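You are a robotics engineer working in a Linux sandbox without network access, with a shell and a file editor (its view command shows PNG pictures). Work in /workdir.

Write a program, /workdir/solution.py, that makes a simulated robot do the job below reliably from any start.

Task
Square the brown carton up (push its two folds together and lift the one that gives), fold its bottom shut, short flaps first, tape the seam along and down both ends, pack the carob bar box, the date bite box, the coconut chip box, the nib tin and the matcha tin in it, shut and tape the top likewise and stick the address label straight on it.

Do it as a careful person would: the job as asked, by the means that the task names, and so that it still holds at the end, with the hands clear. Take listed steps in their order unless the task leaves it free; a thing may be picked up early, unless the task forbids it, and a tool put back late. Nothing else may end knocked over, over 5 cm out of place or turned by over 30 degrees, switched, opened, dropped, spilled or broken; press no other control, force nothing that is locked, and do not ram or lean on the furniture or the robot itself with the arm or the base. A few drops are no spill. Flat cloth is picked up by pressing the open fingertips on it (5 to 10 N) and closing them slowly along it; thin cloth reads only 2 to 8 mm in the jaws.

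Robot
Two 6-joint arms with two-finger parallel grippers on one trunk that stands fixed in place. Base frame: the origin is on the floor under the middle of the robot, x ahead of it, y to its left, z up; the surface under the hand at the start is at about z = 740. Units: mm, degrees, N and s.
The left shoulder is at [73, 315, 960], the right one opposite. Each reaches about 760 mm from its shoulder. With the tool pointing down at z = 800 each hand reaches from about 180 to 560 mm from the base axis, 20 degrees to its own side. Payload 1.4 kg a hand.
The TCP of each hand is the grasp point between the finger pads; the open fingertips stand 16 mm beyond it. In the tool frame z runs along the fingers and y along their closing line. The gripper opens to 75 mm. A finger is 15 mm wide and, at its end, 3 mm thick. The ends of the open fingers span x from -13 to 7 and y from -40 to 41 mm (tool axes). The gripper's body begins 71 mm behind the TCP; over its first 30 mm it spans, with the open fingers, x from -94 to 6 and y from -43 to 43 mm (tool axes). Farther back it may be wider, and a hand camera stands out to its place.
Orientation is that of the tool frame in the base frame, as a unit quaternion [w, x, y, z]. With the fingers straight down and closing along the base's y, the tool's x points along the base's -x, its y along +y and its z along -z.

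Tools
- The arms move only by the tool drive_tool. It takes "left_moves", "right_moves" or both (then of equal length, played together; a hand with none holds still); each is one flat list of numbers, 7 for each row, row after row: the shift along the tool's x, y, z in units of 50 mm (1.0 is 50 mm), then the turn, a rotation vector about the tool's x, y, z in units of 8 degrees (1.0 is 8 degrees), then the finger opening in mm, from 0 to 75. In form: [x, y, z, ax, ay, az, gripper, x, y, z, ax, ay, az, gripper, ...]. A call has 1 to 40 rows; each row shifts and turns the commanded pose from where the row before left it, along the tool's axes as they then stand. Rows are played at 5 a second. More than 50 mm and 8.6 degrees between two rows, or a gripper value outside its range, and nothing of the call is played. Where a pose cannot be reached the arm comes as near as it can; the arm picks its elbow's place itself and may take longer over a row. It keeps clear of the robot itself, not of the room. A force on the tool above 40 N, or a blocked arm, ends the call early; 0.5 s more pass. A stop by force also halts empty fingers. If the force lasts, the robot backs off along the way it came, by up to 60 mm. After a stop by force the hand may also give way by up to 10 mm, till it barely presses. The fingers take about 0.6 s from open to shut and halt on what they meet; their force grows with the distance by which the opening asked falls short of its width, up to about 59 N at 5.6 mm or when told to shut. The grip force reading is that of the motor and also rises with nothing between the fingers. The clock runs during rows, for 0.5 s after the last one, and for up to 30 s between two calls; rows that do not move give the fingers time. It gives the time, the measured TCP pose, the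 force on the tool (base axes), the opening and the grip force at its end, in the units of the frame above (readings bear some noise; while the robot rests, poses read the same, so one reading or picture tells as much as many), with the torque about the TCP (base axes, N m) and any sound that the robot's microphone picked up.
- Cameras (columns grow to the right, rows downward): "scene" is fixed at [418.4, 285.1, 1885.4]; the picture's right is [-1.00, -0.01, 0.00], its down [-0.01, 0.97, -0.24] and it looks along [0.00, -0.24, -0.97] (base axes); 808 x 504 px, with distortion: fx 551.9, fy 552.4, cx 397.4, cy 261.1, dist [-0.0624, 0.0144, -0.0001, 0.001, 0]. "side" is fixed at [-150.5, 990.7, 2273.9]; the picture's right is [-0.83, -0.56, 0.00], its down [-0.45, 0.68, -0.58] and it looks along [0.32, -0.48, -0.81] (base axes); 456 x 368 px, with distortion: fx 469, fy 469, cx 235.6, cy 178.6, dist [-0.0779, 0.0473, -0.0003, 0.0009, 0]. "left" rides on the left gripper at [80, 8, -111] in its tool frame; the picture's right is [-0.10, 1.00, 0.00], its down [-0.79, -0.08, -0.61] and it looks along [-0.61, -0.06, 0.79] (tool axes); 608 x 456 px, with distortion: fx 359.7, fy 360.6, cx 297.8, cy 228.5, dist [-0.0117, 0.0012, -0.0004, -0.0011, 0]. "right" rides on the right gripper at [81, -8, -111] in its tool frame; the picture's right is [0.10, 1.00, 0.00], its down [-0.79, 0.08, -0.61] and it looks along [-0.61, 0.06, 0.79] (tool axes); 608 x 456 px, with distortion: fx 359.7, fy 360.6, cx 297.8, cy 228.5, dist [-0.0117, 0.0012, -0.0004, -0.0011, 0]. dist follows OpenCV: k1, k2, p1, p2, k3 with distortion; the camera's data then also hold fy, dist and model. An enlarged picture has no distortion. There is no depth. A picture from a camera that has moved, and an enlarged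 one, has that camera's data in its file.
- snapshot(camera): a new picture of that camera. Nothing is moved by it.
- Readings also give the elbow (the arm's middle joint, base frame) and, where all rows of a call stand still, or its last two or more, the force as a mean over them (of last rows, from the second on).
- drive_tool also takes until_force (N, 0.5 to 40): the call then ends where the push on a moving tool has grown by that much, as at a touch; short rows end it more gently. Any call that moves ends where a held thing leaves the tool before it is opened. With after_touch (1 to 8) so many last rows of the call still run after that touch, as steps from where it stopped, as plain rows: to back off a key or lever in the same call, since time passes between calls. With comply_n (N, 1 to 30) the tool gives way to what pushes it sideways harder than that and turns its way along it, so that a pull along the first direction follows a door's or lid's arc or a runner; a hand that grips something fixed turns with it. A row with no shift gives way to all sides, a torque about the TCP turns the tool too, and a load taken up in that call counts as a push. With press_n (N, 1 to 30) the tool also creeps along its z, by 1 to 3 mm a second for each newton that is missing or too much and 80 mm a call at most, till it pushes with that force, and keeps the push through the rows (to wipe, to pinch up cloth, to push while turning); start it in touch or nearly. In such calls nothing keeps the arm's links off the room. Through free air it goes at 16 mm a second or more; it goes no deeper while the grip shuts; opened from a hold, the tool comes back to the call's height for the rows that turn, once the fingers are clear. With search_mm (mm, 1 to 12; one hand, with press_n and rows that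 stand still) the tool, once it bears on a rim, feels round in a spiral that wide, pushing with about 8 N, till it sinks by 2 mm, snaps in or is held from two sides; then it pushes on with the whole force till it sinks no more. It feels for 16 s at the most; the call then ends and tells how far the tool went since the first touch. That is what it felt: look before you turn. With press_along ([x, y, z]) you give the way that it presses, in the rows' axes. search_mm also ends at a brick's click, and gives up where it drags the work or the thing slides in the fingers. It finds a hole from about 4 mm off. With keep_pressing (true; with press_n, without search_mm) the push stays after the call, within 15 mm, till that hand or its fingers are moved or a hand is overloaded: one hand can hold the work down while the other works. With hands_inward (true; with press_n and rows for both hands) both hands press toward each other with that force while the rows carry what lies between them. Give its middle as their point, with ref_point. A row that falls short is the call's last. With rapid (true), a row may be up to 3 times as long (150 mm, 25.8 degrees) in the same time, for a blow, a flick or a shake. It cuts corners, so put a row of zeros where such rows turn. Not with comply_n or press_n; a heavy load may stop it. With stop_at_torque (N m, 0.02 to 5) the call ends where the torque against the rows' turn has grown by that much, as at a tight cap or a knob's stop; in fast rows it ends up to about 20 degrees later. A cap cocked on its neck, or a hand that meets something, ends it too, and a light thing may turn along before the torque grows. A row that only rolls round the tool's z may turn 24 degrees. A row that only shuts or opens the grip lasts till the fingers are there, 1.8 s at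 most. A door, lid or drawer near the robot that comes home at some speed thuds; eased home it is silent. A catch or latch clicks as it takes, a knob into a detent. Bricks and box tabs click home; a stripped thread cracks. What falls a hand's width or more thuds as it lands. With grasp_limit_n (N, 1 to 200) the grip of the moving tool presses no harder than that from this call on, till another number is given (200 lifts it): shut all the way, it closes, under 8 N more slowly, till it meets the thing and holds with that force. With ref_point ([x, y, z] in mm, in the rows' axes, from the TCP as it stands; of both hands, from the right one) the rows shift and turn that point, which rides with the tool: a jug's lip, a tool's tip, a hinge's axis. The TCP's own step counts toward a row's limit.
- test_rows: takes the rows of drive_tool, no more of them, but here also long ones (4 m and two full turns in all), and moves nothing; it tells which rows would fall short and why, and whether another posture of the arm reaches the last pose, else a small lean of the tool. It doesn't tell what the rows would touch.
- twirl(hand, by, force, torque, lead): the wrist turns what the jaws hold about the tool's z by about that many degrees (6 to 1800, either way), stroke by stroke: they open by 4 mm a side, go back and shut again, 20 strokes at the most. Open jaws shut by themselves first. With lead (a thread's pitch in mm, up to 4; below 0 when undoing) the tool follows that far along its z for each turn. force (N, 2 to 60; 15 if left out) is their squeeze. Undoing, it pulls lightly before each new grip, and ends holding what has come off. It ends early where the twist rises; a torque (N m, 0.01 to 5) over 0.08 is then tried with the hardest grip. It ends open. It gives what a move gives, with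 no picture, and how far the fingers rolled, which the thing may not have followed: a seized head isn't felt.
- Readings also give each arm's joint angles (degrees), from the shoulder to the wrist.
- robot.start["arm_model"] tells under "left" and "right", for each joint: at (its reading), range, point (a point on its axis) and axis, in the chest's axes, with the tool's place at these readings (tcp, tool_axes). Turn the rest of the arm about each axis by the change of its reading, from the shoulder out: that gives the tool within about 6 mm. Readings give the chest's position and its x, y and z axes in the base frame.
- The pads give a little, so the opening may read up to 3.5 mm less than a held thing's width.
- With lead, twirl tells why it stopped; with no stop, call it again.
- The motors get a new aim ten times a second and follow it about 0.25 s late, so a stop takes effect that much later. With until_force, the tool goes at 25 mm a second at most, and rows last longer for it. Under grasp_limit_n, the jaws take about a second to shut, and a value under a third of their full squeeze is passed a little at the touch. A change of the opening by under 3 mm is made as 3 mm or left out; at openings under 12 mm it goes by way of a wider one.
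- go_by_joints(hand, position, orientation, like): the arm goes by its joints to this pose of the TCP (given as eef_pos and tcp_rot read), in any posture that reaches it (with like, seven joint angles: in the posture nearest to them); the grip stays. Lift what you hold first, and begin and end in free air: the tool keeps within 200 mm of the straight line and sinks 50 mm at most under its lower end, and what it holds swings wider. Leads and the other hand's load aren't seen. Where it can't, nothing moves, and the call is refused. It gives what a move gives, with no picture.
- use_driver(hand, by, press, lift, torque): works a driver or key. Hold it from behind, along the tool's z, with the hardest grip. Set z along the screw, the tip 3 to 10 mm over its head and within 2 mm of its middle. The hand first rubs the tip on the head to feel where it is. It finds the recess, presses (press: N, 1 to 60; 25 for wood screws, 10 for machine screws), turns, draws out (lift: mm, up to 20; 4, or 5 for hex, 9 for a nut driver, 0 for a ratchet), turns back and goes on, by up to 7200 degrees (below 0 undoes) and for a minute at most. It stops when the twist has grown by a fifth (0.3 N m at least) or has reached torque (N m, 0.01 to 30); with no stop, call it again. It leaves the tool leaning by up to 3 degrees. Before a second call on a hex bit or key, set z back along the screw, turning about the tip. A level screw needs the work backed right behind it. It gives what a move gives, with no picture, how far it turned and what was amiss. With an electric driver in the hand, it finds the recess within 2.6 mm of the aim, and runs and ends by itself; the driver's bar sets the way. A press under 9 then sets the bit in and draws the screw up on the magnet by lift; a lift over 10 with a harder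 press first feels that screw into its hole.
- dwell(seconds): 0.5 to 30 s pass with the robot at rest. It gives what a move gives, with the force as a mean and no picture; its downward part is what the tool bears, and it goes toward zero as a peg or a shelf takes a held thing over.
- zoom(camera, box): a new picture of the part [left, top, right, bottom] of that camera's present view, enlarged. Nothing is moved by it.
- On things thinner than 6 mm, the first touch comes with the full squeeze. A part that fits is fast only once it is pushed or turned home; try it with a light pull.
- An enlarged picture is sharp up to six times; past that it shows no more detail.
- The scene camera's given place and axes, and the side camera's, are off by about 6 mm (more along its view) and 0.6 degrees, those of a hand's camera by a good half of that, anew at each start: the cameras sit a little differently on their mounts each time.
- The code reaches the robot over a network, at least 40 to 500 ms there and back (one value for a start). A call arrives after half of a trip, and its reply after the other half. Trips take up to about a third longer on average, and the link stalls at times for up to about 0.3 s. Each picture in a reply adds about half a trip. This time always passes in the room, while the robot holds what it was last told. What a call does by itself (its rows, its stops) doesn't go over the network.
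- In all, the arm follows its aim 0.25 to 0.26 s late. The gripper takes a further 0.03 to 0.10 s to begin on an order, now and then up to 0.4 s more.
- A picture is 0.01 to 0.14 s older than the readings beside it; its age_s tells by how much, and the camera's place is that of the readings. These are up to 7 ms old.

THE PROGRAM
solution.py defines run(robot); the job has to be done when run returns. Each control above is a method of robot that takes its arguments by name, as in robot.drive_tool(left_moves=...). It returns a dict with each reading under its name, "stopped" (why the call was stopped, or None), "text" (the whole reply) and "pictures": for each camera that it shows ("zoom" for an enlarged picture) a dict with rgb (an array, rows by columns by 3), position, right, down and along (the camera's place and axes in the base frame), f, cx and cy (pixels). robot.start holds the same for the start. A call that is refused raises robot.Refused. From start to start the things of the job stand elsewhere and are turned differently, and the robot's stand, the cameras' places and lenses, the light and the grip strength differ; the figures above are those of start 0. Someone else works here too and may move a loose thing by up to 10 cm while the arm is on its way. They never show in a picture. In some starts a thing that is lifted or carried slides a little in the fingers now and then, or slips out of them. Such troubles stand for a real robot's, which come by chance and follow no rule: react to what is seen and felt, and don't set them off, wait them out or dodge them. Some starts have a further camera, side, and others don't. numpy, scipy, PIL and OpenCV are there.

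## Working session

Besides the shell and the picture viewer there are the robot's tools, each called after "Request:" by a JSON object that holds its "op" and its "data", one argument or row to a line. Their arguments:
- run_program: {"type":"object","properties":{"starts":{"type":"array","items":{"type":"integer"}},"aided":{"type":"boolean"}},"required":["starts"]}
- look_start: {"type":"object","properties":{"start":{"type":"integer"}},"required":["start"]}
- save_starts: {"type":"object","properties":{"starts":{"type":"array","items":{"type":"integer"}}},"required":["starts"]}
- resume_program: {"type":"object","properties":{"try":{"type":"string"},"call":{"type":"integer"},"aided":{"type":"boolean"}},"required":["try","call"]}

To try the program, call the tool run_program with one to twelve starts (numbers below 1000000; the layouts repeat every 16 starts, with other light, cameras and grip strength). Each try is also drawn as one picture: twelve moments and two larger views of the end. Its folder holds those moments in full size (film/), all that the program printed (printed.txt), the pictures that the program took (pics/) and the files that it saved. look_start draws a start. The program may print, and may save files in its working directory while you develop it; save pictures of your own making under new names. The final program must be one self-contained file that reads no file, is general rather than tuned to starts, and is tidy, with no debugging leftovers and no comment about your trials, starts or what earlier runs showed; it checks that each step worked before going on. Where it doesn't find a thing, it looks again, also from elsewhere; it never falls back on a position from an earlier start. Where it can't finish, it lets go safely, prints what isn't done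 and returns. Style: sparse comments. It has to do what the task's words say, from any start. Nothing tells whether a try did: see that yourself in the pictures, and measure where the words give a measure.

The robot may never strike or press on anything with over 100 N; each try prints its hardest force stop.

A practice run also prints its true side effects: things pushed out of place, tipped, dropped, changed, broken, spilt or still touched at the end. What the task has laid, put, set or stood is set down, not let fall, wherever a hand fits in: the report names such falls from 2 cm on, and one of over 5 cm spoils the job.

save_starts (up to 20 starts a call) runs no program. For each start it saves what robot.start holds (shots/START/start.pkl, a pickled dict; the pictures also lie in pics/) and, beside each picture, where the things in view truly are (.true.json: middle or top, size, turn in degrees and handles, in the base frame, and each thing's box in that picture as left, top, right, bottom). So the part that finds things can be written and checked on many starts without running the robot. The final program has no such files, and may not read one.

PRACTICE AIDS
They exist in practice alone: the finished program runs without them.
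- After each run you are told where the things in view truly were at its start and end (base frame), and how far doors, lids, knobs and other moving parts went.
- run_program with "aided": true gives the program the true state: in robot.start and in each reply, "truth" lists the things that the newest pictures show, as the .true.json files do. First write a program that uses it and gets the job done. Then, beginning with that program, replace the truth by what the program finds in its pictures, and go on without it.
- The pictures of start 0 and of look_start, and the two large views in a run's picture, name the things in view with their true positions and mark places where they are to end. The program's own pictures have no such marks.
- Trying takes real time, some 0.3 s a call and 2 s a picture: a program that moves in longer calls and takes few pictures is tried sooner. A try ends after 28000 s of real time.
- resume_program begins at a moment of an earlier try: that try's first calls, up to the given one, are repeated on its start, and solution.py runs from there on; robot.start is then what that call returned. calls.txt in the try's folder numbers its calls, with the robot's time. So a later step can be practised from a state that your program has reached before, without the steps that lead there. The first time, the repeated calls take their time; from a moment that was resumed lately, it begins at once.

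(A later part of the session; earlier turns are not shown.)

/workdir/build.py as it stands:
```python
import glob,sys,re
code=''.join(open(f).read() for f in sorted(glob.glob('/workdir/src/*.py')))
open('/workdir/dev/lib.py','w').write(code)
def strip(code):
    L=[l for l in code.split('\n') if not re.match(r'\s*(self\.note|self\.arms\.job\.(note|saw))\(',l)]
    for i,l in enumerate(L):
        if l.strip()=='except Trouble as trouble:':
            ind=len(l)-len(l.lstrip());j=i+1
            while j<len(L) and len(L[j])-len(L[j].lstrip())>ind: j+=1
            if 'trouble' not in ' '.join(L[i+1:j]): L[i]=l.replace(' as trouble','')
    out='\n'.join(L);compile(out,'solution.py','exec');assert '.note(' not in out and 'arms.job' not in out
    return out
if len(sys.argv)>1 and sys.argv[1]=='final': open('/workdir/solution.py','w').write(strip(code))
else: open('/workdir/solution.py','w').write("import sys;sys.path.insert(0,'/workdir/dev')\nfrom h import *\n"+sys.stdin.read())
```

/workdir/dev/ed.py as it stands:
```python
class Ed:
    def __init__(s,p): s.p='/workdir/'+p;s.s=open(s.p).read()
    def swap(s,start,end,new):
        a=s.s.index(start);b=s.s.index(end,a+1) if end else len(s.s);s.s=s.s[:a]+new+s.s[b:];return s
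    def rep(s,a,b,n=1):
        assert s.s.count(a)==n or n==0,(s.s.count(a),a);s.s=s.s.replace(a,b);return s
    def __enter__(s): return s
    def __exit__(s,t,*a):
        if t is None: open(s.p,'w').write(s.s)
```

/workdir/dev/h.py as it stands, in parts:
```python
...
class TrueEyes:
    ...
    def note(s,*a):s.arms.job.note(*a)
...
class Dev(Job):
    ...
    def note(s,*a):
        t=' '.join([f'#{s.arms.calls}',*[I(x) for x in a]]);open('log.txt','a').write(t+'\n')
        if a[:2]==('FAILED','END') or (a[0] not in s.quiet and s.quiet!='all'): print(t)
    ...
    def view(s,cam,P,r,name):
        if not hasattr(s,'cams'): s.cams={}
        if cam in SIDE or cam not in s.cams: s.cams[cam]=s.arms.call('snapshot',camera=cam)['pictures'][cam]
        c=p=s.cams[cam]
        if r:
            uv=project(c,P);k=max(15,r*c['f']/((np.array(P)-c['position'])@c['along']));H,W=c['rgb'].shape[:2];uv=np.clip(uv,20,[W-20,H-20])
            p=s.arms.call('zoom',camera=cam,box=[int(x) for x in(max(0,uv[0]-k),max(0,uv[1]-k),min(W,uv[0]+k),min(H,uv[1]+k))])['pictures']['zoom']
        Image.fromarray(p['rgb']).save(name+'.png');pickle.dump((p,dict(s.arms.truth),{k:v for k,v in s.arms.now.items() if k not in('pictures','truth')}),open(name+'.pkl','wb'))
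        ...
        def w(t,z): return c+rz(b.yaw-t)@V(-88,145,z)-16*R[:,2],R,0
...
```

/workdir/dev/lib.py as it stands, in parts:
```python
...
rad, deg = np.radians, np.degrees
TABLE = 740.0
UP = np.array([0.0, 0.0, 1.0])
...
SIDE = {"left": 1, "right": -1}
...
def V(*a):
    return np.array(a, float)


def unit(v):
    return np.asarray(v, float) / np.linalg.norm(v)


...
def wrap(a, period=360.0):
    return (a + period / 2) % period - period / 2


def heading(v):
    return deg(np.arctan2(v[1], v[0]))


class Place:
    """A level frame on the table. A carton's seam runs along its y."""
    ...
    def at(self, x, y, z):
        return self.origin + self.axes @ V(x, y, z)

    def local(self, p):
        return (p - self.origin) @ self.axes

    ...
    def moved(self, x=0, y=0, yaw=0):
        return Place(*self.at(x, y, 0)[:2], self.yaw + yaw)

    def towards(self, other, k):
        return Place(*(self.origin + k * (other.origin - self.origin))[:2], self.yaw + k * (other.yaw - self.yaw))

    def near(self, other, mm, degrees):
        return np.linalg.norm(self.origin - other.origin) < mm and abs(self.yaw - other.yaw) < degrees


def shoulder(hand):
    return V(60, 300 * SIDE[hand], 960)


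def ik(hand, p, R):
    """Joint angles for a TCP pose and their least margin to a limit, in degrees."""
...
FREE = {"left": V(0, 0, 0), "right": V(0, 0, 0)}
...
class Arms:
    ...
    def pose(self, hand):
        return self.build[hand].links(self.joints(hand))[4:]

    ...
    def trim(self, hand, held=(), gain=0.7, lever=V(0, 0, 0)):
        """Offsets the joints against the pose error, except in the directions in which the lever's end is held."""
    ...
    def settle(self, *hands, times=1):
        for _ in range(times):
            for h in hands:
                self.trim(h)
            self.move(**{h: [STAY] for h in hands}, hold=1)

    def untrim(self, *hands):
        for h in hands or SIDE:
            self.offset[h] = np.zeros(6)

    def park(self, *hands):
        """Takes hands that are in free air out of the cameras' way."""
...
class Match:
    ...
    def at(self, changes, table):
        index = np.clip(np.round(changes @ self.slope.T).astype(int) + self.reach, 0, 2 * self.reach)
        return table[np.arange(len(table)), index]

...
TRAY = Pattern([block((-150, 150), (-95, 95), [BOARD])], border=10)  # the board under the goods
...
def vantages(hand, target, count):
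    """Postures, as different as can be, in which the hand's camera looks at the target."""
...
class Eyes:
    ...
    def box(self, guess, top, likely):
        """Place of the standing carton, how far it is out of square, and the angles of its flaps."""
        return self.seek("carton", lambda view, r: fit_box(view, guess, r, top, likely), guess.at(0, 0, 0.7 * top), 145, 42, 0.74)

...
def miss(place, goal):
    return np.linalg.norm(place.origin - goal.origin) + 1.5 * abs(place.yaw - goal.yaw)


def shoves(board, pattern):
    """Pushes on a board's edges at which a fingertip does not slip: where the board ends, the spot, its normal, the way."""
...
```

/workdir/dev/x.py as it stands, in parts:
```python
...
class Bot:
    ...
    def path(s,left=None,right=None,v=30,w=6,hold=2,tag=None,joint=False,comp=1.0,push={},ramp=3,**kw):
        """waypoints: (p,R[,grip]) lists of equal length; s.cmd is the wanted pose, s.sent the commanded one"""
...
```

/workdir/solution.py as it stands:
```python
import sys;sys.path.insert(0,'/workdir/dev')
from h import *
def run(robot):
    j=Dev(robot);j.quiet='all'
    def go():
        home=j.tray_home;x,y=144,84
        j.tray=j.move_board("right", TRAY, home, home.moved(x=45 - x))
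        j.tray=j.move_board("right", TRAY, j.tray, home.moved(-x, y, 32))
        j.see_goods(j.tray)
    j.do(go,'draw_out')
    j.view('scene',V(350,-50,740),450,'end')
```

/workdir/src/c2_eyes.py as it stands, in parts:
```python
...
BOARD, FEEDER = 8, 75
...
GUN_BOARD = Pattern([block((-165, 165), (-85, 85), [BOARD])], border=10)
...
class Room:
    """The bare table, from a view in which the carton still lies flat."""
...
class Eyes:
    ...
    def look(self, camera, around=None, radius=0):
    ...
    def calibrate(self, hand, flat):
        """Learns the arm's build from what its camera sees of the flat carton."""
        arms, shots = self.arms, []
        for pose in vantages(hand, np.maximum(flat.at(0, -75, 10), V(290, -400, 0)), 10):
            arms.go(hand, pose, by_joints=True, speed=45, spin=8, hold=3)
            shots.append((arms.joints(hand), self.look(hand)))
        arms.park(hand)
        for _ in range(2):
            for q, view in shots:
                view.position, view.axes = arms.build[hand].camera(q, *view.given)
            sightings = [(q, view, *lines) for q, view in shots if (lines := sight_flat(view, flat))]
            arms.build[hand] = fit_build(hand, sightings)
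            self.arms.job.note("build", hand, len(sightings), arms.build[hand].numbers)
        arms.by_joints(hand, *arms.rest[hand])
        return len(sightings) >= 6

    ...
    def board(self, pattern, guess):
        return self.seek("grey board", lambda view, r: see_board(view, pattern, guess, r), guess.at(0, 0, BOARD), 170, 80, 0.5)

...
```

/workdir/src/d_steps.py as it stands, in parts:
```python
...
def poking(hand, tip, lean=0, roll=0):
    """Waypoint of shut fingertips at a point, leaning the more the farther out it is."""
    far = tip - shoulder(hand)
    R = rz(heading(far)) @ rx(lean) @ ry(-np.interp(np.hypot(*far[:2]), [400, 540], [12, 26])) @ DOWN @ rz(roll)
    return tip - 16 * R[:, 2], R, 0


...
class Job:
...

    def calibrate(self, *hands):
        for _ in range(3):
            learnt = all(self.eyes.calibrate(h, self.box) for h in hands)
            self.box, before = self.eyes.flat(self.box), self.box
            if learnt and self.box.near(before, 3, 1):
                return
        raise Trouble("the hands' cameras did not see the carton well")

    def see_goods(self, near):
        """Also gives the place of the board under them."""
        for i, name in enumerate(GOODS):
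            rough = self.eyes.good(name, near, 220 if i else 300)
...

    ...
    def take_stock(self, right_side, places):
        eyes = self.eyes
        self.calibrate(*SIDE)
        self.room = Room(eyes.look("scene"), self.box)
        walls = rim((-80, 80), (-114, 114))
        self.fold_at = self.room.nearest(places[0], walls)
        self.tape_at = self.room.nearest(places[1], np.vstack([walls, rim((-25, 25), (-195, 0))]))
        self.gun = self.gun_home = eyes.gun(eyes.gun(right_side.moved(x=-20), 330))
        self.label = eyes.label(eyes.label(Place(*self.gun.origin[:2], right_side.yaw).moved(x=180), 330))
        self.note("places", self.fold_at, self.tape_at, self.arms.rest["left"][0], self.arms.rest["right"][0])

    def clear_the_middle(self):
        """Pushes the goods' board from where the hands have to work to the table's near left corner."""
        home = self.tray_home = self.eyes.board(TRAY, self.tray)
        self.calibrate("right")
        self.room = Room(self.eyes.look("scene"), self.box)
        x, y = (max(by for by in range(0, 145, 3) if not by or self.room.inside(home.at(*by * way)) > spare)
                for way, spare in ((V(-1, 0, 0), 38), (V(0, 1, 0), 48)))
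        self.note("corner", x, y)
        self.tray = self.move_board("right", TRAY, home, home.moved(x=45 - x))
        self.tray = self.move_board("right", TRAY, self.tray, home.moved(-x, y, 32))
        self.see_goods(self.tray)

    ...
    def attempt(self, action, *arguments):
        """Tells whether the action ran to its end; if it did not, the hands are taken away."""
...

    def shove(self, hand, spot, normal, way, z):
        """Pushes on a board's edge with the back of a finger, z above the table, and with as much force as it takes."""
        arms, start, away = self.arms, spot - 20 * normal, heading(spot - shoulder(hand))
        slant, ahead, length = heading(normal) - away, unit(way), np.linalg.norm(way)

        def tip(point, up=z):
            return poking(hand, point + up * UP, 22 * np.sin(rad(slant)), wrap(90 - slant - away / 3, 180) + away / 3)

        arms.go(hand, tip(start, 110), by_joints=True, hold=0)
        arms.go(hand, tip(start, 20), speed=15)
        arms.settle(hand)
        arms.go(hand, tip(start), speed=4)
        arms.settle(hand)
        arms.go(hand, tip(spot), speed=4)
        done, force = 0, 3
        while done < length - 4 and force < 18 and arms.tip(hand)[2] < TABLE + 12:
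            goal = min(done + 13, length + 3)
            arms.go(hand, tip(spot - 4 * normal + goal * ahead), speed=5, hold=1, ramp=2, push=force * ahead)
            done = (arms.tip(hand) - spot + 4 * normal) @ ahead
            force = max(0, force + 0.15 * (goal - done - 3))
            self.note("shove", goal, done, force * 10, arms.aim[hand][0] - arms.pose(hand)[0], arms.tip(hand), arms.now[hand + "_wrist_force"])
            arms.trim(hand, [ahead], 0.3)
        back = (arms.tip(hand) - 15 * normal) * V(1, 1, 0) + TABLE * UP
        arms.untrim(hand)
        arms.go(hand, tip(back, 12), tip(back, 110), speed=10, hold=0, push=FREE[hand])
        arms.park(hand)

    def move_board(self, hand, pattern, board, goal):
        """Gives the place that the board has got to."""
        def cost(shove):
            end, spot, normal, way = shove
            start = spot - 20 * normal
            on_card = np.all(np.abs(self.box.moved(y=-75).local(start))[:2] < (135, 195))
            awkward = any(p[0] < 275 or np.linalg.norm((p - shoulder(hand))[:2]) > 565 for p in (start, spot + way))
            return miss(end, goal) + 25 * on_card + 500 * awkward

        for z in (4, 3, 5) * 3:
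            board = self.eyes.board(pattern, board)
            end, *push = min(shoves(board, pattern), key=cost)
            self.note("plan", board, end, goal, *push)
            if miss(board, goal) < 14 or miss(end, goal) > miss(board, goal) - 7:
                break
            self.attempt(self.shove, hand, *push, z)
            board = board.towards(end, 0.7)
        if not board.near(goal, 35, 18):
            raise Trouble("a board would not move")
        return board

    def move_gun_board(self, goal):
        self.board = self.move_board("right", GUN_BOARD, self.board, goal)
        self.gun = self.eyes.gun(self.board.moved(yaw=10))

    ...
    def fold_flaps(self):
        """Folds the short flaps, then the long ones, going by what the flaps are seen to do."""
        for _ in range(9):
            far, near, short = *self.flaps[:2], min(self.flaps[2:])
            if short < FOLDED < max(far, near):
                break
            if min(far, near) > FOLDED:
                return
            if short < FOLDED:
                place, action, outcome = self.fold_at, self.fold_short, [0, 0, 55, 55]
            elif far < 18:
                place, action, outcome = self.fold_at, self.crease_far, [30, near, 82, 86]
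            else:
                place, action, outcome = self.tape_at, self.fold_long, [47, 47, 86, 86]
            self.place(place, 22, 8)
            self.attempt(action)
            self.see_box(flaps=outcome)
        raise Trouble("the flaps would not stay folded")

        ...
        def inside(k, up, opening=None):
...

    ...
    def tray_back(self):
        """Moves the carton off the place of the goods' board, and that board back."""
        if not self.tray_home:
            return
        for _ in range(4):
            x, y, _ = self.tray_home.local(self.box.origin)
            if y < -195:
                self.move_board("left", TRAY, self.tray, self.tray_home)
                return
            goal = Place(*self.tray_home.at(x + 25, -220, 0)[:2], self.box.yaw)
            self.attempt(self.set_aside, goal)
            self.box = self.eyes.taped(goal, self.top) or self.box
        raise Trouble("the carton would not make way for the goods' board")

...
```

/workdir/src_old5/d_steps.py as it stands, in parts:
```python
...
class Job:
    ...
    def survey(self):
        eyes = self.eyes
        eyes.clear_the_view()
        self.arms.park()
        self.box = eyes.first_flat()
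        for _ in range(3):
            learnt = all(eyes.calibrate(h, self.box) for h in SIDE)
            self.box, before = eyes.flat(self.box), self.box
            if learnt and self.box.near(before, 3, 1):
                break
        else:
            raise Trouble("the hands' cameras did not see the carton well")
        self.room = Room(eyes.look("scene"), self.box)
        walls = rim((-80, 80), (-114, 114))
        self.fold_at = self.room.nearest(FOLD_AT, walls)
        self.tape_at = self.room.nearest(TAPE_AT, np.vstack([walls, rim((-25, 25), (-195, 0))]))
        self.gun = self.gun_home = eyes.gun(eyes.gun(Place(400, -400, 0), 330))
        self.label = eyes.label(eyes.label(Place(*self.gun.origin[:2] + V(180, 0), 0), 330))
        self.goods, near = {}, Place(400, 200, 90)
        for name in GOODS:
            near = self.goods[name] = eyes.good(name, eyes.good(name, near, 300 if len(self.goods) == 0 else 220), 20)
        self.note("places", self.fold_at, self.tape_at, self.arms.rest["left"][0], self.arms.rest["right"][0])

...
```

```bash
cd /workdir; cut -c1-130 runs/$(ls -t runs | head -1)/log.txt | head -80
```

```text
#46 saw grey board scene 419,-38,-44 0.91 err 453,546,-17
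#46 plan 419,-38,-44 343,35,-44 347,30,-44 527,-142,740 -1,1,0 -76,73,0
#53 shove 13 7 35 -4,5,2 525,-140,742 10,-1,-3
#54 shove 20 7 49 -9,8,2 525,-139,742 11,-3,-3
#55 shove 20 8 62 -8,8,2 524,-139,742 4,-5,-3
#56 shove 21 23 55 1,-2,2 513,-128,742 5,-4,-3
#57 shove 36 36 51 -3,-2,2 506,-118,742 10,-2,-3
#58 shove 49 50 45 0,-2,2 494,-109,742 10,-1,-3
#59 shove 63 79 16 7,-15,-6 477,-85,750 7,2,0
#60 shove 92 96 7 1,-4,-5 462,-77,750 6,0,-1
#61 shove 108 104 8 -4,1,-5 456,-71,749 8,2,-1
#65 saw grey board scene 388,-6,-44 0.88 err -2,-2,1
#65 plan 388,-6,-44 346,36,-44 347,30,-44 496,-111,740 -1,1,0 -43,42,0
#72 shove 13 6 35 -4,5,1 493,-110,742 10,-1,-2
#73 shove 19 7 49 -8,9,1 493,-109,742 11,-4,-2
#74 shove 20 8 63 -8,9,1 493,-109,742 10,-4,-2
#75 shove 21 15 68 -5,4,1 489,-103,742 8,-3,-4
#76 shove 28 27 65 -2,-1,0 481,-93,743 9,-3,-3
#77 shove 40 41 59 -3,-3,0 472,-83,743 11,-1,-2
#78 shove 54 57 49 2,-3,-1 458,-73,744 10,-1,-3
#82 saw grey board scene 353,31,-45 0.82 err -4,-1,0
#82 plan 353,31,-45 347,27,-41 347,30,-44 378,141,740 -1,-1,0 -15,-2,0
#83 saw grey board scene 353,31,-45 0.82 err -4,-1,0
#83 plan 353,31,-45 380,107,-24 372,122,-12 350,-100,740 1,1,0 74,75,0
#90 shove 13 4 39 5,7,0 351,-100,744 -6,-6,3
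#91 shove 17 5 53 8,9,0 351,-100,744 -6,-8,3
#92 shove 18 5 67 8,9,0 352,-99,744 -2,-5,3
#93 shove 18 6 82 8,9,0 352,-99,744 -5,-7,3
#94 shove 19 33 56 -10,-8,-6 372,-80,751 -3,-2,-2
#95 shove 46 69 16 -16,-15,-14 397,-54,758 -5,-4,1
#99 saw grey board scene 361,38,-41 0.80 err -1,-4,0
#99 plan 361,38,-41 383,115,-21 372,122,-12 366,-93,740 1,1,0 69,79,0
#106 shove 13 5 37 4,6,0 368,-92,743 -7,-6,2
#107 shove 18 5 52 8,9,0 367,-91,743 -8,-7,3
#108 shove 18 6 66 8,9,0 367,-91,743 -6,-6,2
#109 shove 19 6 81 8,9,0 368,-91,743 -5,-6,2
#110 shove 19 22 72 -3,0,-3 380,-81,746 -4,-3,1
#111 shove 35 66 20 -22,-20,-18 410,-49,762 -6,-4,1
#115 saw grey board scene 366,50,-35 0.75 err -2,-4,1
#115 plan 366,50,-35 380,129,-15 372,122,-12 385,-79,740 1,1,0 61,86,0
#122 shove 13 21 13 -6,-5,-7 396,-66,752 -5,-3,2
#123 shove 34 39 1 -4,-3,-2 406,-52,747 -6,-5,1
#124 shove 52 49 1 0,3,-2 413,-44,747 -6,-5,3
#125 shove 62 57 4 2,5,-2 417,-37,746 -6,-6,4
#126 shove 70 66 6 1,4,-1 422,-30,746 -6,-6,5
#127 shove 79 73 10 2,6,-1 426,-24,746 -8,-6,5
#128 shove 86 83 11 0,4,-1 432,-16,746 -7,-7,5
#129 shove 96 93 10 1,3,-1 438,-7,746 -7,-7,4
#130 shove 106 105 8 1,2,-1 444,2,746 -7,-6,5
#134 saw grey board scene 367,50,-35 0.75 err -1,-4,1
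#134 plan 367,50,-35 381,129,-15 372,122,-12 386,-79,740 1,1,0 61,86,0
#141 shove 13 25 7 -9,-8,-9 400,-63,753 -4,-3,2
#145 saw grey board scene 367,51,-35 0.75 err -1,-4,1
#145 plan 367,51,-35 381,130,-15 372,122,-12 385,-79,740 1,1,0 61,86,0
#152 shove 13 4 40 6,7,0 384,-79,743 -8,-7,2
#153 shove 17 4 54 8,9,0 384,-78,743 -7,-7,2
#154 shove 17 5 68 8,9,0 385,-78,743 -7,-8,2
#155 shove 18 36 35 -10,-14,-8 404,-53,751 -3,-2,0
#156 shove 49 68 4 -11,-13,-10 423,-28,753 -6,-4,2
#160 saw grey board scene 368,64,-31 0.62 err -1,-3,0
#160 plan 368,64,-31 374,121,-17 372,122,-12 395,-64,740 1,1,0 39,64,0
#167 shove 13 5 38 5,6,1 395,-63,744 -7,-8,2
#168 shove 18 5 52 7,10,1 395,-62,744 -9,-10,2
#169 shove 18 6 66 7,10,1 395,-62,744 -5,-8,2
#170 shove 19 39 31 -10,-17,-7 413,-34,753 -3,-2,0
#174 saw grey board scene 372,73,-27 0.64 err -2,-2,1
#174 plan 372,73,-27 374,130,-13 372,122,-12 408,-53,740 0,1,0 34,67,0
#181 shove 13 4 39 3,8,1 410,-53,743 -7,-8,3
#182 shove 17 5 53 4,12,0 410,-53,743 -8,-10,3
#183 shove 18 8 63 4,8,0 410,-49,744 -6,-7,1
#184 shove 21 13 70 7,5,-1 409,-43,745 -7,-8,2
#185 shove 26 53 26 -11,-22,-16 430,-10,760 -3,-2,1
#189 saw grey board scene 372,84,-23 0.61 err -5,-2,1
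#189 plan 372,84,-23 371,130,-12 372,122,-12 417,-39,740 0,1,0 24,55,0
#196 shove 13 5 38 2,8,1 418,-39,742 -8,-9,4
#197 shove 18 13 41 1,5,0 422,-31,742 -6,-7,2
#198 shove 26 13 55 4,11,0 422,-31,742 -7,-9,2
#199 shove 26 24 54 2,2,-1 425,-21,744 -6,-8,2
#200 shove 37 60 15 -6,-21,-15 437,13,758 -5,-3,2
#204 MISSED grey board scene 377,102,-15 0.49 err -5,-1,1
```

```bash
cd /workdir; python - <<'E'
import sys; sys.path.insert(0,'dev')
from ed import Ed
with Ed('src/d_steps.py') as e:
    e.swap('    def shove(self','    def move_board(','''    def shove(self, hand, spot, normal, way):
        """Pushes on a board's edge with the back of a finger that slides on the table, as hard as it takes."""
        arms, start, away = self.arms, spot - 20 * normal, heading(spot - shoulder(hand))
        slant, ahead, length = heading(normal) - away, unit(way), np.linalg.norm(way)

        def tip(point, z=0):
            return poking(hand, point + z * UP, 22 * np.sin(rad(slant)), wrap(90 - slant - away / 3, 180) + away / 3)

        arms.go(hand, tip(start, 110), by_joints=True, hold=0)
        arms.go(hand, tip(start, 20), speed=15)
        arms.settle(hand)
        arms.go(hand, tip(start), tip(spot), speed=4)
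        done, force = 0, 4
        while done < length - 4 and force < 20 and arms.tip(hand)[2] < TABLE + 9:
            goal, down = min(done + 13, length + 3), 0.3 * force * (self.room.inside(arms.tip(hand)) > 10)
            arms.go(hand, tip(spot - 4 * normal + goal * ahead), speed=5, hold=1, ramp=2, push=force * ahead - down * UP)
            done = (arms.tip(hand) - spot + 4 * normal) @ ahead
            force = max(0, force + 0.15 * (goal - done - 3))
            self.note("shove", goal, done, force * 10, arms.aim[hand][0] - arms.pose(hand)[0], arms.tip(hand), arms.now[hand + "_wrist_force"])
            arms.trim(hand, [ahead, UP] if down else [ahead], 0.3)
        back = (arms.tip(hand) - 15 * normal) * V(1, 1, 0) + TABLE * UP
        arms.untrim(hand)
        arms.go(hand, tip(back, 12), tip(back, 110), speed=10, hold=0, push=FREE[hand])
        arms.park(hand)

''')
    e.rep("for z in (4, 3, 5) * 3:","for _ in range(9):")
    e.rep("self.attempt(self.shove, hand, *push, z)","self.attempt(self.shove, hand, *push)")
E
python build.py <<'E'
def run(robot):
    j=Dev(robot);j.quiet='all'
    def go():
        home=j.tray_home;x,y=144,84
        j.tray=j.move_board("right", TRAY, home, home.moved(x=45 - x))
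        j.tray=j.move_board("right", TRAY, j.tray, home.moved(-x, y, 32))
        j.see_goods(j.tray)
    j.do(go,'draw_out')
    j.view('scene',V(350,-50,740),450,'end')
E
```

```text
(no output)
```

Request:
{"op": "resume_program", "data": {
  "try": "142_start14",
  "call": 43,
  "aided": true
}}

```text
start 14: the program ran to its end; ended at 254 s after 109 calls; force stops 0; side effects: goods board was pushed out of place; picture: runs/145_start14/film.png
truly, at the start (base frame, mm): brown carton middle [274.0, -226.0, 742.0], turned -114.0 degrees; carob bar box middle [350.0, 38.0, 764.0], turned -134.0 degrees; brown carton inside top [233.0, -208.0, 818.0], turned -114.0 degrees; date bite box middle [408.0, -18.0, 766.0], turned -134.0 degrees; coconut chip box middle [461.0, -70.0, 766.0], turned -134.0 degrees; nib tin middle [544.0, -88.0, 767.0], turned -134.0 degrees; matcha tin middle [482.0, -153.0, 767.0], turned -134.0 degrees; address label middle [230.0, -723.0, 815.0], turned -146.0 degrees; brown carton back top flap middle [294.0, -399.0, 751.0], turned to 0.0 degrees (shut 90.0, open 0.0); brown carton back wall middle [213.0, -363.0, 751.0], turned to 178.0 degrees (shut 90.0, open 0.0); brown carton back bottom flap middle [132.0, -326.0, 751.0], turned to 0.0 degrees (shut 90.0, open 0.0); brown carton front top flap middle [355.0, -262.0, 742.0], turned to 0.0 degrees (shut 90.0, open 0.0); brown carton left top flap middle [366.0, -228.0, 748.0], turned to 0.0 degrees (shut 90.0, open 0.0); brown carton left wall middle [288.0, -194.0, 748.0], turned to 2.0 degrees (shut 90.0, open 0.0); brown carton front bottom flap middle [193.0, -190.0, 742.0], turned to 0.0 degrees (shut 90.0, open 0.0); brown carton left bottom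 flap middle [211.0, -159.0, 748.0], turned to 0.0 degrees (shut 90.0, open 0.0)
truly, at the end (base frame, mm): brown carton middle [365.0, -139.0, 742.0], turned -114.0 degrees; carob bar box middle [278.0, 138.0, 764.0], turned -100.0 degrees; brown carton inside top [324.0, -121.0, 818.0], turned -114.0 degrees; date bite box middle [357.0, 124.0, 766.0], turned -100.0 degrees; coconut chip box middle [430.0, 111.0, 766.0], turned -100.0 degrees; nib tin middle [509.0, 143.0, 767.0], turned -101.0 degrees; matcha tin middle [505.0, 74.0, 767.0], turned -101.0 degrees; address label middle [230.0, -723.0, 815.0], turned -146.0 degrees; brown carton right wall middle [291.0, -309.0, 744.0], turned to 2.0 degrees (shut 90.0, open 0.0); brown carton back bottom flap middle [223.0, -241.0, 751.0], turned to 0.0 degrees (shut 90.0, open 0.0); brown carton back wall middle [305.0, -277.0, 751.0], turned to 178.0 degrees (shut 90.0, open 0.0); red tape gun middle [-30.0, -591.0, 777.0], turned -17.0 degrees; brown carton right top flap middle [369.0, -343.0, 744.0], turned to -0.0 degrees (shut 90.0, open 0.0); brown carton back top flap middle [386.0, -312.0, 751.0], turned to 0.0 degrees (shut 90.0, open 0.0); tape gun board middle [-26.0, -586.0, 744.0], turned -117.0 degrees; carton leaflet middle [476.0, -540.0, 873.0], turned -141.0 degrees
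truly, parts that move: brown carton back top flap turns from 90 (shut) to 0 (open) degrees: 0 at the start, 0 to 0 on the way, 0 at the end; brown carton back wall turns from 90 (shut) to 0 (open) degrees: 178 at the start, 178 to 178 on the way, 178 at the end; brown carton back bottom flap turns from 90 (shut) to 0 (open) degrees: 0 at the start, 0 to 0 on the way, 0 at the end; brown carton front top flap turns from 90 (shut) to 0 (open) degrees: 0 at the start, 0 to 0 on the way, 0 at the end; brown carton left top flap turns from 90 (shut) to 0 (open) degrees: 0 at the start, 0 to 0 on the way, 0 at the end; brown carton left wall turns from 90 (shut) to 0 (open) degrees: 2 at the start, 2 to 2 on the way, 2 at the end; brown carton front bottom flap turns from 90 (shut) to 0 (open) degrees: 0 at the start, 0 to 0 on the way, 0 at the end; brown carton left bottom flap turns from 90 (shut) to 0 (open) degrees: 0 at the start, 0 to 0 on the way, 0 at the end
resumed at 46 err 0.0
```

```bash
cd /workdir; cut -c1-130 runs/$(ls -t runs | head -1)/log.txt | head -70
```

```text
#47 saw grey board scene 419,-38,-44 0.91 err 453,546,-17
#47 plan 419,-38,-44 343,35,-44 347,30,-44 527,-142,740 -1,1,0 -76,73,0
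#52 shove 13 7 44 -5,2,-1 526,-138,742 11,-4,-1
#53 shove 20 8 58 -10,6,-1 526,-137,741 11,-4,-1
#54 shove 21 9 72 -10,7,-1 525,-136,741 10,-5,0
#55 shove 22 11 84 -9,7,-1 524,-136,741 5,-7,1
#56 shove 24 28 73 1,-4,-1 511,-124,741 2,-6,1
#57 shove 41 38 73 -5,-1,-1 505,-115,741 10,-3,1
#58 shove 51 49 71 -4,-2,-1 497,-107,741 10,-3,0
#59 shove 62 55 78 -8,3,-1 493,-104,741 13,-4,-1
#60 shove 68 64 79 -4,0,-1 485,-98,741 12,-2,0
#61 shove 77 67 90 -10,5,-1 484,-96,741 11,-5,0
#62 shove 80 79 87 -3,-1,-1 475,-88,741 10,-4,0
#63 shove 92 90 84 -2,0,-1 465,-81,741 11,-4,0
#64 shove 103 100 85 -3,2,-1 458,-75,741 12,-2,-1
#65 shove 108 107 83 -1,1,-2 452,-71,741 11,-3,1
#69 saw grey board scene 349,29,-44 0.81 err -2,-4,0
#69 plan 349,29,-44 345,31,-47 347,30,-44 405,-130,740 -1,1,0 -15,-1,0
#70 saw grey board scene 349,29,-44 0.81 err -2,-4,0
#70 plan 349,29,-44 375,105,-23 372,122,-12 349,-102,740 1,1,0 73,76,0
#75 shove 13 5 47 5,5,0 350,-101,740 -7,-7,3
#76 shove 18 6 61 8,9,0 350,-101,740 -8,-7,5
#77 shove 19 6 76 8,9,0 351,-101,740 -6,-8,4
#78 shove 19 6 90 8,9,0 351,-101,740 -6,-7,5
#79 shove 19 7 105 8,9,0 351,-101,740 -2,-7,5
#80 shove 20 7 119 8,9,0 352,-100,740 0,-6,6
#81 shove 20 7 134 8,10,-1 352,-100,740 0,-6,6
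#82 shove 20 8 149 7,10,0 352,-100,740 -4,-7,6
#83 shove 21 57 89 -26,-22,-13 389,-66,754 -1,-1,-2
#87 saw grey board scene 364,48,-36 0.76 err 0,-4,0
#87 plan 364,48,-36 378,127,-15 372,122,-12 382,-82,740 1,1,0 61,85,0
#92 shove 13 4 49 5,7,0 382,-82,739 -7,-7,3
#93 shove 17 4 64 7,10,0 382,-81,739 -7,-8,5
#94 shove 17 5 78 7,10,0 382,-81,739 -6,-8,5
#95 shove 18 5 93 7,10,0 383,-81,740 -2,-8,4
#96 shove 18 5 107 7,10,0 383,-81,740 0,-8,5
#97 shove 18 6 121 7,10,0 383,-80,740 2,-6,5
#98 shove 19 6 136 7,10,0 384,-80,740 2,-8,7
#99 shove 19 6 151 7,11,0 384,-80,740 1,-7,7
#100 shove 19 41 113 -13,-16,-7 405,-52,747 -1,-2,0
#101 shove 54 93 50 -18,-32,-23 431,-7,764 -6,-4,3
#105 saw grey board scene 379,69,-29 0.60 err 5,-6,0
#105 plan 379,69,-29 382,127,-14 372,122,-12 413,-57,740 0,1,0 36,66,0
#110 shove 13 5 48 3,8,1 414,-57,739 -7,-8,5
#111 shove 18 5 62 5,11,1 414,-57,739 -9,-10,4
#112 shove 18 5 77 5,11,1 414,-56,739 -5,-9,5
#113 shove 18 24 64 -4,-4,-2 424,-40,742 -1,-4,2
#114 shove 37 38 58 -1,0,0 429,-28,740 -7,-8,3
#115 shove 51 47 59 2,3,1 433,-19,739 -8,-7,4
#116 shove 60 49 72 5,10,1 434,-18,739 -9,-12,6
#117 shove 62 49 86 6,11,1 434,-17,739 -7,-10,4
#118 shove 62 70 70 -4,-6,-1 445,1,741 -2,-5,2
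#119 shove 78 81 61 -3,-1,0 451,9,740 -7,-9,3
#123 MISSED grey board scene 370,120,-10 0.41 err -5,-1,0
#124 MISSED grey board scene 370,120,-10 0.40 err -5,-1,0
#125 MISSED grey board side 508,104,-1 0.47 err 543,688,26
#129 saw grey board hand 393,107,-12 0.52 err 18,-14,-2
#129 plan 393,107,-12 391,122,-12 372,122,-12 403,8,740 0,1,0 -3,15,0
#130 saw carob bar box scene 267,137,-10 0.85 err -2,-3,0
#131 saw carob bar box scene 266,136,-10 0.88 err -3,-4,0
#132 saw date bite box scene 345,123,-10 0.81 err -3,-3,0
#133 saw date bite box scene 344,123,-10 0.80 err -4,-3,0
#134 saw coconut chip box scene 418,111,-10 0.75 err -3,-2,0
#135 saw coconut chip box scene 417,111,-10 0.74 err -4,-2,0
#136 saw nib tin scene 495,143,70 0.81 err -5,-2,81
#137 saw nib tin scene 495,143,70 0.77 err -5,-2,81
#138 saw matcha tin scene 492,75,63 0.80 err -4,-1,74
#139 saw matcha tin scene 491,74,62 0.75 err -5,-2,73
== go done #139 t220
#140 saw flat carton scene 265,-223,-23 0.71 err 0,0,1
```

```bash
cd /workdir/dev; cat > p5.py <<'E'
from d import *
import lib
from lib import *
def I(p): return '%d,%d,%d'%(*p.origin[:2],p.yaw)
def plan(hands,pattern,board,goal,box=None,lim=0.7):
    def cost(c):
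        hand,end,spot,normal,way=c
        start=spot-20*normal
        on_card=box is not None and np.all(np.abs(box.moved(y=-75).local(start))[:2]<(135,195))
        awkward=any(p[0]<245 or np.linalg.norm((p-shoulder(hand))[:2])>565 for p in(start,spot+way))
        radial=abs(np.cos(rad(heading(way)-heading(spot+way/2-shoulder(hand)))))
        return miss(end,goal)+25*on_card+500*awkward+200*max(0,radial-lim)
    for i in range(9):
        c=min(((h,*s) for h in hands for s in shoves(board,pattern)),key=cost);hand,end,spot,normal,way=c
        if miss(board,goal)<14 or miss(end,goal)>miss(board,goal)-7: break
        print('  ',hand,I(end),'spot',spot[:2].round(),'way',way[:2].round(),'slant %d'%wrap(heading(way)-heading(spot+way/2-shoulder(hand))),'n %d'%wrap(heading(way)-heading(normal)))
        board=end
    print('  miss %d'%miss(board,goal));return board
for name,home,x,y,box in(('14',Place(419,-38,-44),144,84,Place(265,-224,-23)),('11',Place(425,-30,-44),144,123,Place(256,-236,-66))):
    goal=home.moved(-x,y,32);print(name,I(goal))
    b=plan(['right'],TRAY,home,goal,box)
    print(' via');b=plan(['right'],TRAY,plan(['right'],TRAY,home,home.moved(x=45-x),box),goal,box)
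    print(' back');plan(['left','right'],TRAY,goal,home)
    print(' back left');plan(['left'],TRAY,goal,home)
E
cd ..; python build.py </dev/null; cd dev; python p5.py
```

```text
14 373,122,-12
   right 386,44,-28 spot [ 501. -170.] way [  4. 105.] slant 65 n -48
   right 340,105,-14 spot [501. -60.] way [-21.  87.] slant 70 n -48
  miss 41
 via
   right 343,34,-44 spot [ 527. -142.] way [-76.  73.] slant 111 n 0
  miss 6
   right 313,81,-19 spot [478. -42.] way [  4. 105.] slant 51 n -48
   right 365,131,-11 spot [254.   1.] way [61. 43.] slant -20 n -36
  miss 12
 back
   left 386,32,-30 spot [394. 215.] way [ 43. -96.] slant -45 n 36
   right 437,-29,-41 spot [296. 175.] way [ 77. -46.] slant -89 n 0
   left 426,-38,-42 spot [523.  22.] way [-10. -11.] slant -99 n 0
  miss 9
 back left
   left 386,32,-30 spot [394. 215.] way [ 43. -96.] slant -45 n 36
   left 374,-30,-43 spot [435. 115.] way [  7. -75.] slant -54 n 36
   left 401,-17,-42 spot [287. -78.] way [28. 11.] slant 79 n -24
   left 411,-41,-38 spot [317. 112.] way [ -0. -30.] slant -52 n -48
   left 417,-37,-42 spot [258. -41.] way [ 7. 13.] slant 122 n 12
  miss 4
11 406,158,-12
   right 392,52,-28 spot [ 507. -162.] way [  4. 105.] slant 64 n -48
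   right 406,156,-31 spot [374. -45.] way [  8. 105.] slant 41 n 24
  miss 32
 via
   right 349,42,-44 spot [ 533. -134.] way [-76.  73.] slant 111 n 0
  miss 6
   right 413,80,-18 spot [305. -46.] way [103.  18.] slant -31 n -36
   right 407,151,-10 spot [440. -28.] way [ 9. 75.] slant 44 n 12
  miss 8
 back
   left 419,69,-30 spot [427. 251.] way [ 43. -96.] slant -52 n 36
   left 412,-31,-40 spot [442. 166.] way [  10. -105.] slant -58 n 36
   left 422,-26,-43 spot [282. -45.] way [10. 11.] slant 105 n 0
  miss 4
 back left
   left 419,69,-30 spot [427. 251.] way [ 43. -96.] slant -52 n 36
   left 412,-31,-40 spot [442. 166.] way [  10. -105.] slant -58 n 36
   left 422,-26,-43 spot [282. -45.] way [10. 11.] slant 105 n 0
  miss 4
```

```bash
cd /workdir/dev; cat > p6.py <<'E'
from d import *
from lib import *
for t in (V(290,-293,750),V(290,-266,750),V(290,-240,750),V(290,-200,750),V(400,-100,750)):
    v=vantages('left',t,10);print(t,len(v))
    print(np.array([ik('left',*w[:2])[0] for w in v]).std(0).round(), np.array([w[0] for w in v]).mean(0).round())
E
python p6.py; cat > p5b.py <<'E'
exec(open('p5.py').read().split('for name')[0])
for name,home,x,y,box in(('14',Place(419,-38,-44),144,84,Place(265,-224,-23)),('11',Place(425,-30,-44),144,123,Place(256,-236,-66))):
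    goal=home.moved(-x,y,32);print(name,I(goal))
    b=plan(['right','left'],TRAY,home,goal,box)
    print(' via');b=plan(['right','left'],TRAY,plan(['right','left'],TRAY,home,home.moved(x=45-x),box),goal,box)
    print(' left');b=plan(['left'],TRAY,home,goal,box)
E
python p5b.py
```

```text
[ 290. -293.  750.] 0
nan nan
[ 290. -266.  750.] 2
[ 2.  2.  6.  6.  4. 27.] [ 303. -111.  875.]
[ 290. -240.  750.] 10
[ 8.  6. 16. 16. 14. 37.] [ 284. -113.  890.]
[ 290. -200.  750.] 10
[11. 13. 26. 25. 17. 51.] [284. -98. 890.]
[ 400. -100.  750.] 10
[15. 15. 29. 26. 23. 60.] [343. -34. 893.]
14 373,122,-12
   right 386,44,-28 spot [ 501. -170.] way [  4. 105.] slant 65 n -48
   left 390,113,-10 spot [421. -82.] way [43. 79.] slant 103 n 0
   left 377,112,-12 spot [538.  86.] way [-14.  -6.] slant -129 n 36
  miss 11
 via
   right 343,34,-44 spot [ 527. -142.] way [-76.  73.] slant 111 n 0
  miss 6
   left 369,110,-23 spot [342. -96.] way [73. 76.] slant 94 n 0
   left 374,126,-11 spot [442. -24.] way [33. 31.] slant 80 n -24
  miss 4
 left
   left 453,55,-33 spot [ 396. -148.] way [56. 89.] slant 105 n 12
   left 464,134,-12 spot [477. -73.] way [57. 88.] slant 93 n 0
   left 428,90,-6 spot [515. 221.] way [-45. -40.] slant -125 n -36
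   left 416,130,-2 spot [477. -11.] way [-4. 45.] slant 130 n 12
   left 375,119,-14 spot [566. 125.] way [-42. -43.] slant -112 n 48
  miss 6
11 406,158,-12
   right 392,52,-28 spot [ 507. -162.] way [  4. 105.] slant 64 n -48
   left 409,142,-11 spot [400. -59.] way [50. 92.] slant 102 n 0
   right 407,157,-12 spot [420.  44.] way [-3. 15.] slant 57 n 24
  miss 1
 via
   right 349,42,-44 spot [ 533. -134.] way [-76.  73.] slant 111 n 0
  miss 6
   left 407,125,-34 spot [305. -46.] way [73. 76.] slant 93 n 0
   left 415,163,-16 spot [453. -20.] way [54. 52.] slant 78 n -12
   left 413,155,-12 spot [356. 280.] way [-10. -11.] slant -125 n -24
  miss 8
 left
   left 459,63,-33 spot [ 402. -140.] way [56. 89.] slant 104 n 12
   left 470,142,-12 spot [483. -65.] way [57. 88.] slant 92 n 0
  miss 66
numpy/_core/_methods.py:222: RuntimeWarning: Degrees of freedom <= 0 for slice
  ret = _var(a, axis=axis, dtype=dtype, out=out, ddof=ddof,
numpy/_core/_methods.py:180: RuntimeWarning: invalid value encountered in divide
  arrmean = um.true_divide(arrmean, div, out=arrmean,
numpy/_core/_methods.py:214: RuntimeWarning: invalid value encountered in scalar divide
  ret = ret.dtype.type(ret / rcount)
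/workdir/dev/p6.py:5: RuntimeWarning: Mean of empty slice.
  print(np.array([ik('left',*w[:2])[0] for w in v]).std(0).round(), np.array([w[0] for w in v]).mean(0).round())
numpy/_core/_methods.py:144: RuntimeWarning: invalid value encountered in scalar divide
  ret = ret.dtype.type(ret / rcount)
```

```bash
cd /workdir; python - <<'E'
import sys; sys.path.insert(0,'dev')
from ed import Ed
with Ed('src/d_steps.py') as e:
    e.rep('def calibrate(self, *hands):','def calibrate(self):')
    e.rep('for h in hands)\n            self.box, before','for h in SIDE)\n            self.box, before')
    e.rep('''        self.calibrate(*SIDE)
        self.room = Room(eyes.look("scene"), self.box)
''','''        self.calibrate()
''')
    e.rep('''        self.calibrate("right")
        self.room = Room(self.eyes.look("scene"), self.box)
''','''        self.calibrate()
''')
    e.rep('''            if learnt and self.box.near(before, 3, 1):
                return
''','''            if learnt and self.box.near(before, 3, 1):
                self.room = Room(self.eyes.look("scene"), self.box)
                return
''')
    e.rep('''        self.tray = self.move_board("right", TRAY, home, home.moved(x=45 - x))
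        self.tray = self.move_board("right", TRAY, self.tray, home.moved(-x, y, 32))
''','''        self.tray = self.move_board(TRAY, home, home.moved(-x, y, 32))
''')
    e.rep('force < 20 and','force < 15 and')
    e.swap('    def move_board(','        if not board.near(goal, 35, 18)','''    def move_board(self, pattern, board, goal):
        """Gives the place that the board has got to. Pushes along an arm are shunned, as the finger digs in or jumps."""
        def cost(shove):
            end, hand, spot, normal, way = shove
            start = spot - 20 * normal
            on_card = np.all(np.abs(self.box.moved(y=-75).local(start))[:2] < (135, 195))
            awkward = any(p[0] < 265 or np.linalg.norm((p - shoulder(hand))[:2]) > 565 for p in (start, spot + way))
            lengthwise = abs(np.cos(rad(heading(way) - heading(spot + way / 2 - shoulder(hand)))))
            return miss(end, goal) + 25 * on_card + 500 * awkward + 200 * max(0, lengthwise - 0.6)

        for _ in range(9):
            board = self.eyes.board(pattern, board)
            end, *push = min(((end, hand, *push) for end, *push in shoves(board, pattern) for hand in SIDE), key=cost)
            self.note("plan", board, end, goal, *push)
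            if miss(board, goal) < 14 or miss(end, goal) > miss(board, goal) - 7:
                break
            self.attempt(self.shove, *push)
            board = board.towards(end, 0.7)
''')
    e.rep('self.move_board("right", GUN_BOARD,','self.move_board(GUN_BOARD,')
    e.rep('self.move_board("left", TRAY,','self.move_board(TRAY,')
with Ed('src/c2_eyes.py') as e:
    e.rep('V(290, -400, 0)), 10)','V(290, 100 * SIDE[hand] - 300, 0)), 10)')
    e.rep('guess.at(0, 0, BOARD), 170, 80, 0.5)','guess.at(0, 0, BOARD), 170, 80, 0.35)')
E
python build.py <<'E'
def run(robot):
    j=Dev(robot);j.quiet='all'
    j.do(*STEPS)
    j.view('scene',V(350,-50,740),450,'end')
E
```

```text
(no output)
```

Request:
{"op": "run_program", "data": {
  "starts": [11,14],
  "aided": true
}}

```text
start 11: the program ran to its end; ended at 313 s after 171 calls; force stops 0; side effects: goods board was pushed out of place; picture: runs/146_start11/film.png
truly, at the start (base frame, mm): brown carton middle [265.0, -236.0, 742.0], turned -156.0 degrees; carob bar box middle [357.0, 47.0, 764.0], turned -134.0 degrees; brown carton inside top [247.0, -195.0, 818.0], turned -156.0 degrees; date bite box middle [414.0, -9.0, 766.0], turned -134.0 degrees; coconut chip box middle [468.0, -62.0, 766.0], turned -134.0 degrees; nib tin middle [551.0, -80.0, 767.0], turned -134.0 degrees; matcha tin middle [488.0, -145.0, 767.0], turned -134.0 degrees; address label middle [206.0, -633.0, 815.0], turned -133.0 degrees; brown carton left top flap middle [331.0, -300.0, 748.0], turned to 0.0 degrees (shut 90.0, open 0.0); brown carton front top flap middle [301.0, -318.0, 742.0], turned to 0.0 degrees (shut 90.0, open 0.0); brown carton left wall middle [297.0, -222.0, 748.0], turned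 to 2.0 degrees (shut 90.0, open 0.0); brown carton back top flap middle [163.0, -378.0, 751.0], turned to 0.0 degrees (shut 90.0, open 0.0); brown carton back wall middle [128.0, -297.0, 751.0], turned to 178.0 degrees (shut 90.0, open 0.0); brown carton left bottom flap middle [263.0, -144.0, 748.0], turned to 0.0 degrees (shut 90.0, open 0.0); brown carton front bottom flap middle [229.0, -155.0, 742.0], turned to 0.0 degrees (shut 90.0, open 0.0); brown carton back bottom flap middle [92.0, -215.0, 751.0], turned to 0.0 degrees (shut 90.0, open 0.0)
truly, at the end (base frame, mm): brown carton middle [265.0, -236.0, 742.0], turned -156.0 degrees; carob bar box middle [314.0, 192.0, 764.0], turned -106.0 degrees; brown carton inside top [247.0, -195.0, 818.0], turned -156.0 degrees; date bite box middle [391.0, 170.0, 766.0], turned -106.0 degrees; coconut chip box middle [462.0, 149.0, 766.0], turned -106.0 degrees; nib tin middle [544.0, 172.0, 767.0], turned -106.0 degrees; matcha tin middle [517.0, 87.0, 767.0], turned -105.0 degrees; address label middle [206.0, -633.0, 815.0], turned -133.0 degrees; brown carton back top flap middle [163.0, -378.0, 751.0], turned to 0.0 degrees (shut 90.0, open 0.0); brown carton back wall middle [128.0, -297.0, 751.0], turned to 178.0 degrees (shut 90.0, open 0.0); red tape gun middle [-7.0, -503.0, 777.0], turned -34.0 degrees; tape gun board middle [-2.0, -499.0, 744.0], turned -134.0 degrees; brown carton front top flap middle [301.0, -318.0, 742.0], turned to 0.0 degrees (shut 90.0, open 0.0); brown carton back bottom flap middle [92.0, -215.0, 751.0], turned to 0.0 degrees (shut 90.0, open 0.0); brown carton left top flap middle [331.0, -300.0, 748.0], turned to 0.0 degrees (shut 90.0, open 0.0); label feeder middle [225.0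, -651.0, 777.0], turned -133.0 degrees
truly, parts that move: brown carton left top flap turns from 90 (shut) to 0 (open) degrees: 0 at the start, 0 to 0 on the way, 0 at the end; brown carton front top flap turns from 90 (shut) to 0 (open) degrees: 0 at the start, 0 to 0 on the way, 0 at the end; brown carton left wall turns from 90 (shut) to 0 (open) degrees: 2 at the start, 2 to 2 on the way, 2 at the end; brown carton back top flap turns from 90 (shut) to 0 (open) degrees: 0 at the start, 0 to 0 on the way, 0 at the end; brown carton back wall turns from 90 (shut) to 0 (open) degrees: 178 at the start, 178 to 178 on the way, 178 at the end; brown carton left bottom flap turns from 90 (shut) to 0 (open) degrees: 0 at the start, 0 to 0 on the way, 0 at the end; brown carton front bottom flap turns from 90 (shut) to 0 (open) degrees: 0 at the start, 0 to 0 on the way, 0 at the end; brown carton back bottom flap turns from 90 (shut) to 0 (open) degrees: 0 at the start, 0 to 0 on the way, 0 at the end
#169 FAILED END a board would not move ['survey', 'clear_the_middle', 'move_board']

start 14: the program ran to its end; ended at 1859 s after 911 calls; force stops 1, the hardest at 40 N; side effects: goods board was pushed out of place; parcel is still touched; picture: runs/146_start14/film.png
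truly, at the start (base frame, mm): brown carton middle [274.0, -226.0, 742.0], turned -114.0 degrees; carob bar box middle [350.0, 38.0, 764.0], turned -134.0 degrees; brown carton inside top [233.0, -208.0, 818.0], turned -114.0 degrees; date bite box middle [408.0, -18.0, 766.0], turned -134.0 degrees; coconut chip box middle [461.0, -70.0, 766.0], turned -134.0 degrees; nib tin middle [544.0, -88.0, 767.0], turned -134.0 degrees; matcha tin middle [482.0, -153.0, 767.0], turned -134.0 degrees; address label middle [230.0, -723.0, 815.0], turned -146.0 degrees; brown carton back top flap middle [294.0, -399.0, 751.0], turned to 0.0 degrees (shut 90.0, open 0.0); brown carton back wall middle [213.0, -363.0, 751.0], turned to 178.0 degrees (shut 90.0, open 0.0); brown carton back bottom flap middle [132.0, -326.0, 751.0], turned to 0.0 degrees (shut 90.0, open 0.0); brown carton front top flap middle [355.0, -262.0, 742.0], turned to 0.0 degrees (shut 90.0, open 0.0); brown carton left top flap middle [366.0, -228.0, 748.0], turned to 0.0 degrees (shut 90.0, open 0.0); brown carton left wall middle [288.0, -194.0, 748.0], turned to 2.0 degrees (shut 90.0, open 0.0); brown carton front bottom flap middle [193.0, -190.0, 742.0], turned to 0.0 degrees (shut 90.0, open 0.0); brown carton left bottom flap middle [211.0, -159.0, 748.0], turned to 0.0 degrees (shut 90.0, open 0.0)
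truly, at the end (base frame, mm): brown carton middle [208.0, -463.0, 792.0], turned 115.0 degrees; carob bar box middle [323.0, -440.0, 763.0], turned -65.0 degrees; brown carton inside top [277.0, -430.0, 748.0], turned 115.0 degrees; date bite box middle [276.0, -456.0, 764.0], turned -64.0 degrees; coconut chip box middle [282.0, -442.0, 800.0], turned -64.0 degrees; nib tin middle [344.0, -458.0, 799.0], turned -145.0 degrees; matcha tin middle [314.0, -393.0, 795.0], turned -135.0 degrees; address label middle [246.0, -441.0, 845.0], turned -154.0 degrees; brown carton front top flap middle [243.0, -446.0, 843.0], turned to 90.1 degrees (shut 90.0, open 0.0); brown carton right top flap middle [246.0, -363.0, 839.0], turned to 89.8 degrees (shut 90.0, open 0.0); brown carton back top flap middle [312.0, -413.0, 843.0], turned to 90.2 degrees (shut 90.0, open 0.0); brown carton left top flap middle [309.0, -496.0, 839.0], turned to 89.8 degrees (shut 90.0, open 0.0); brown carton right wall middle [230.0, -328.0, 792.0], turned to 89.6 degrees (shut 90.0, open 0.0); brown carton front bottom flap middle [243.0, -446.0, 742.0], turned to 90.0 degrees (shut 90.0, open 0.0); brown carton back wall middle [347.0, -397.0, 792.0], turned to 90.4 degrees (shut 90.0, open 0.0); brown carton left wall middle [325.0, -531.0, 792.0], turned to 89.6 degrees (shut 90.0, open 0.0)
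truly, parts that move: brown carton back top flap turns from 90 (shut) to 0 (open) degrees: 0 at the start, -2.3 to 90.3 on the way, 90.2 at the end; brown carton back wall turns from 90 (shut) to 0 (open) degrees: 178 at the start, 45 to 178 on the way, 90.4 at the end; brown carton back bottom flap turns from 90 (shut) to 0 (open) degrees: 0 at the start, -32.4 to 90.3 on the way, 90 at the end; brown carton front top flap turns from 90 (shut) to 0 (open) degrees: 0 at the start, -11.6 to 90.3 on the way, 90.1 at the end; brown carton left top flap turns from 90 (shut) to 0 (open) degrees: 0 at the start, -8.9 to 96.2 on the way, 89.8 at the end; brown carton left wall turns from 90 (shut) to 0 (open) degrees: 2 at the start, 2 to 135 on the way, 89.6 at the end; brown carton front bottom flap turns from 90 (shut) to 0 (open) degrees: 0 at the start, -10 to 90.3 on the way, 90 at the end; brown carton left bottom flap turns from 90 (shut) to 0 (open) degrees: 0 at the start, 0 to 105.7 on the way, 89.7 at the end
#909 FAILED END the shut carton was not found ['tray_back', 'taped', 'seek']
```

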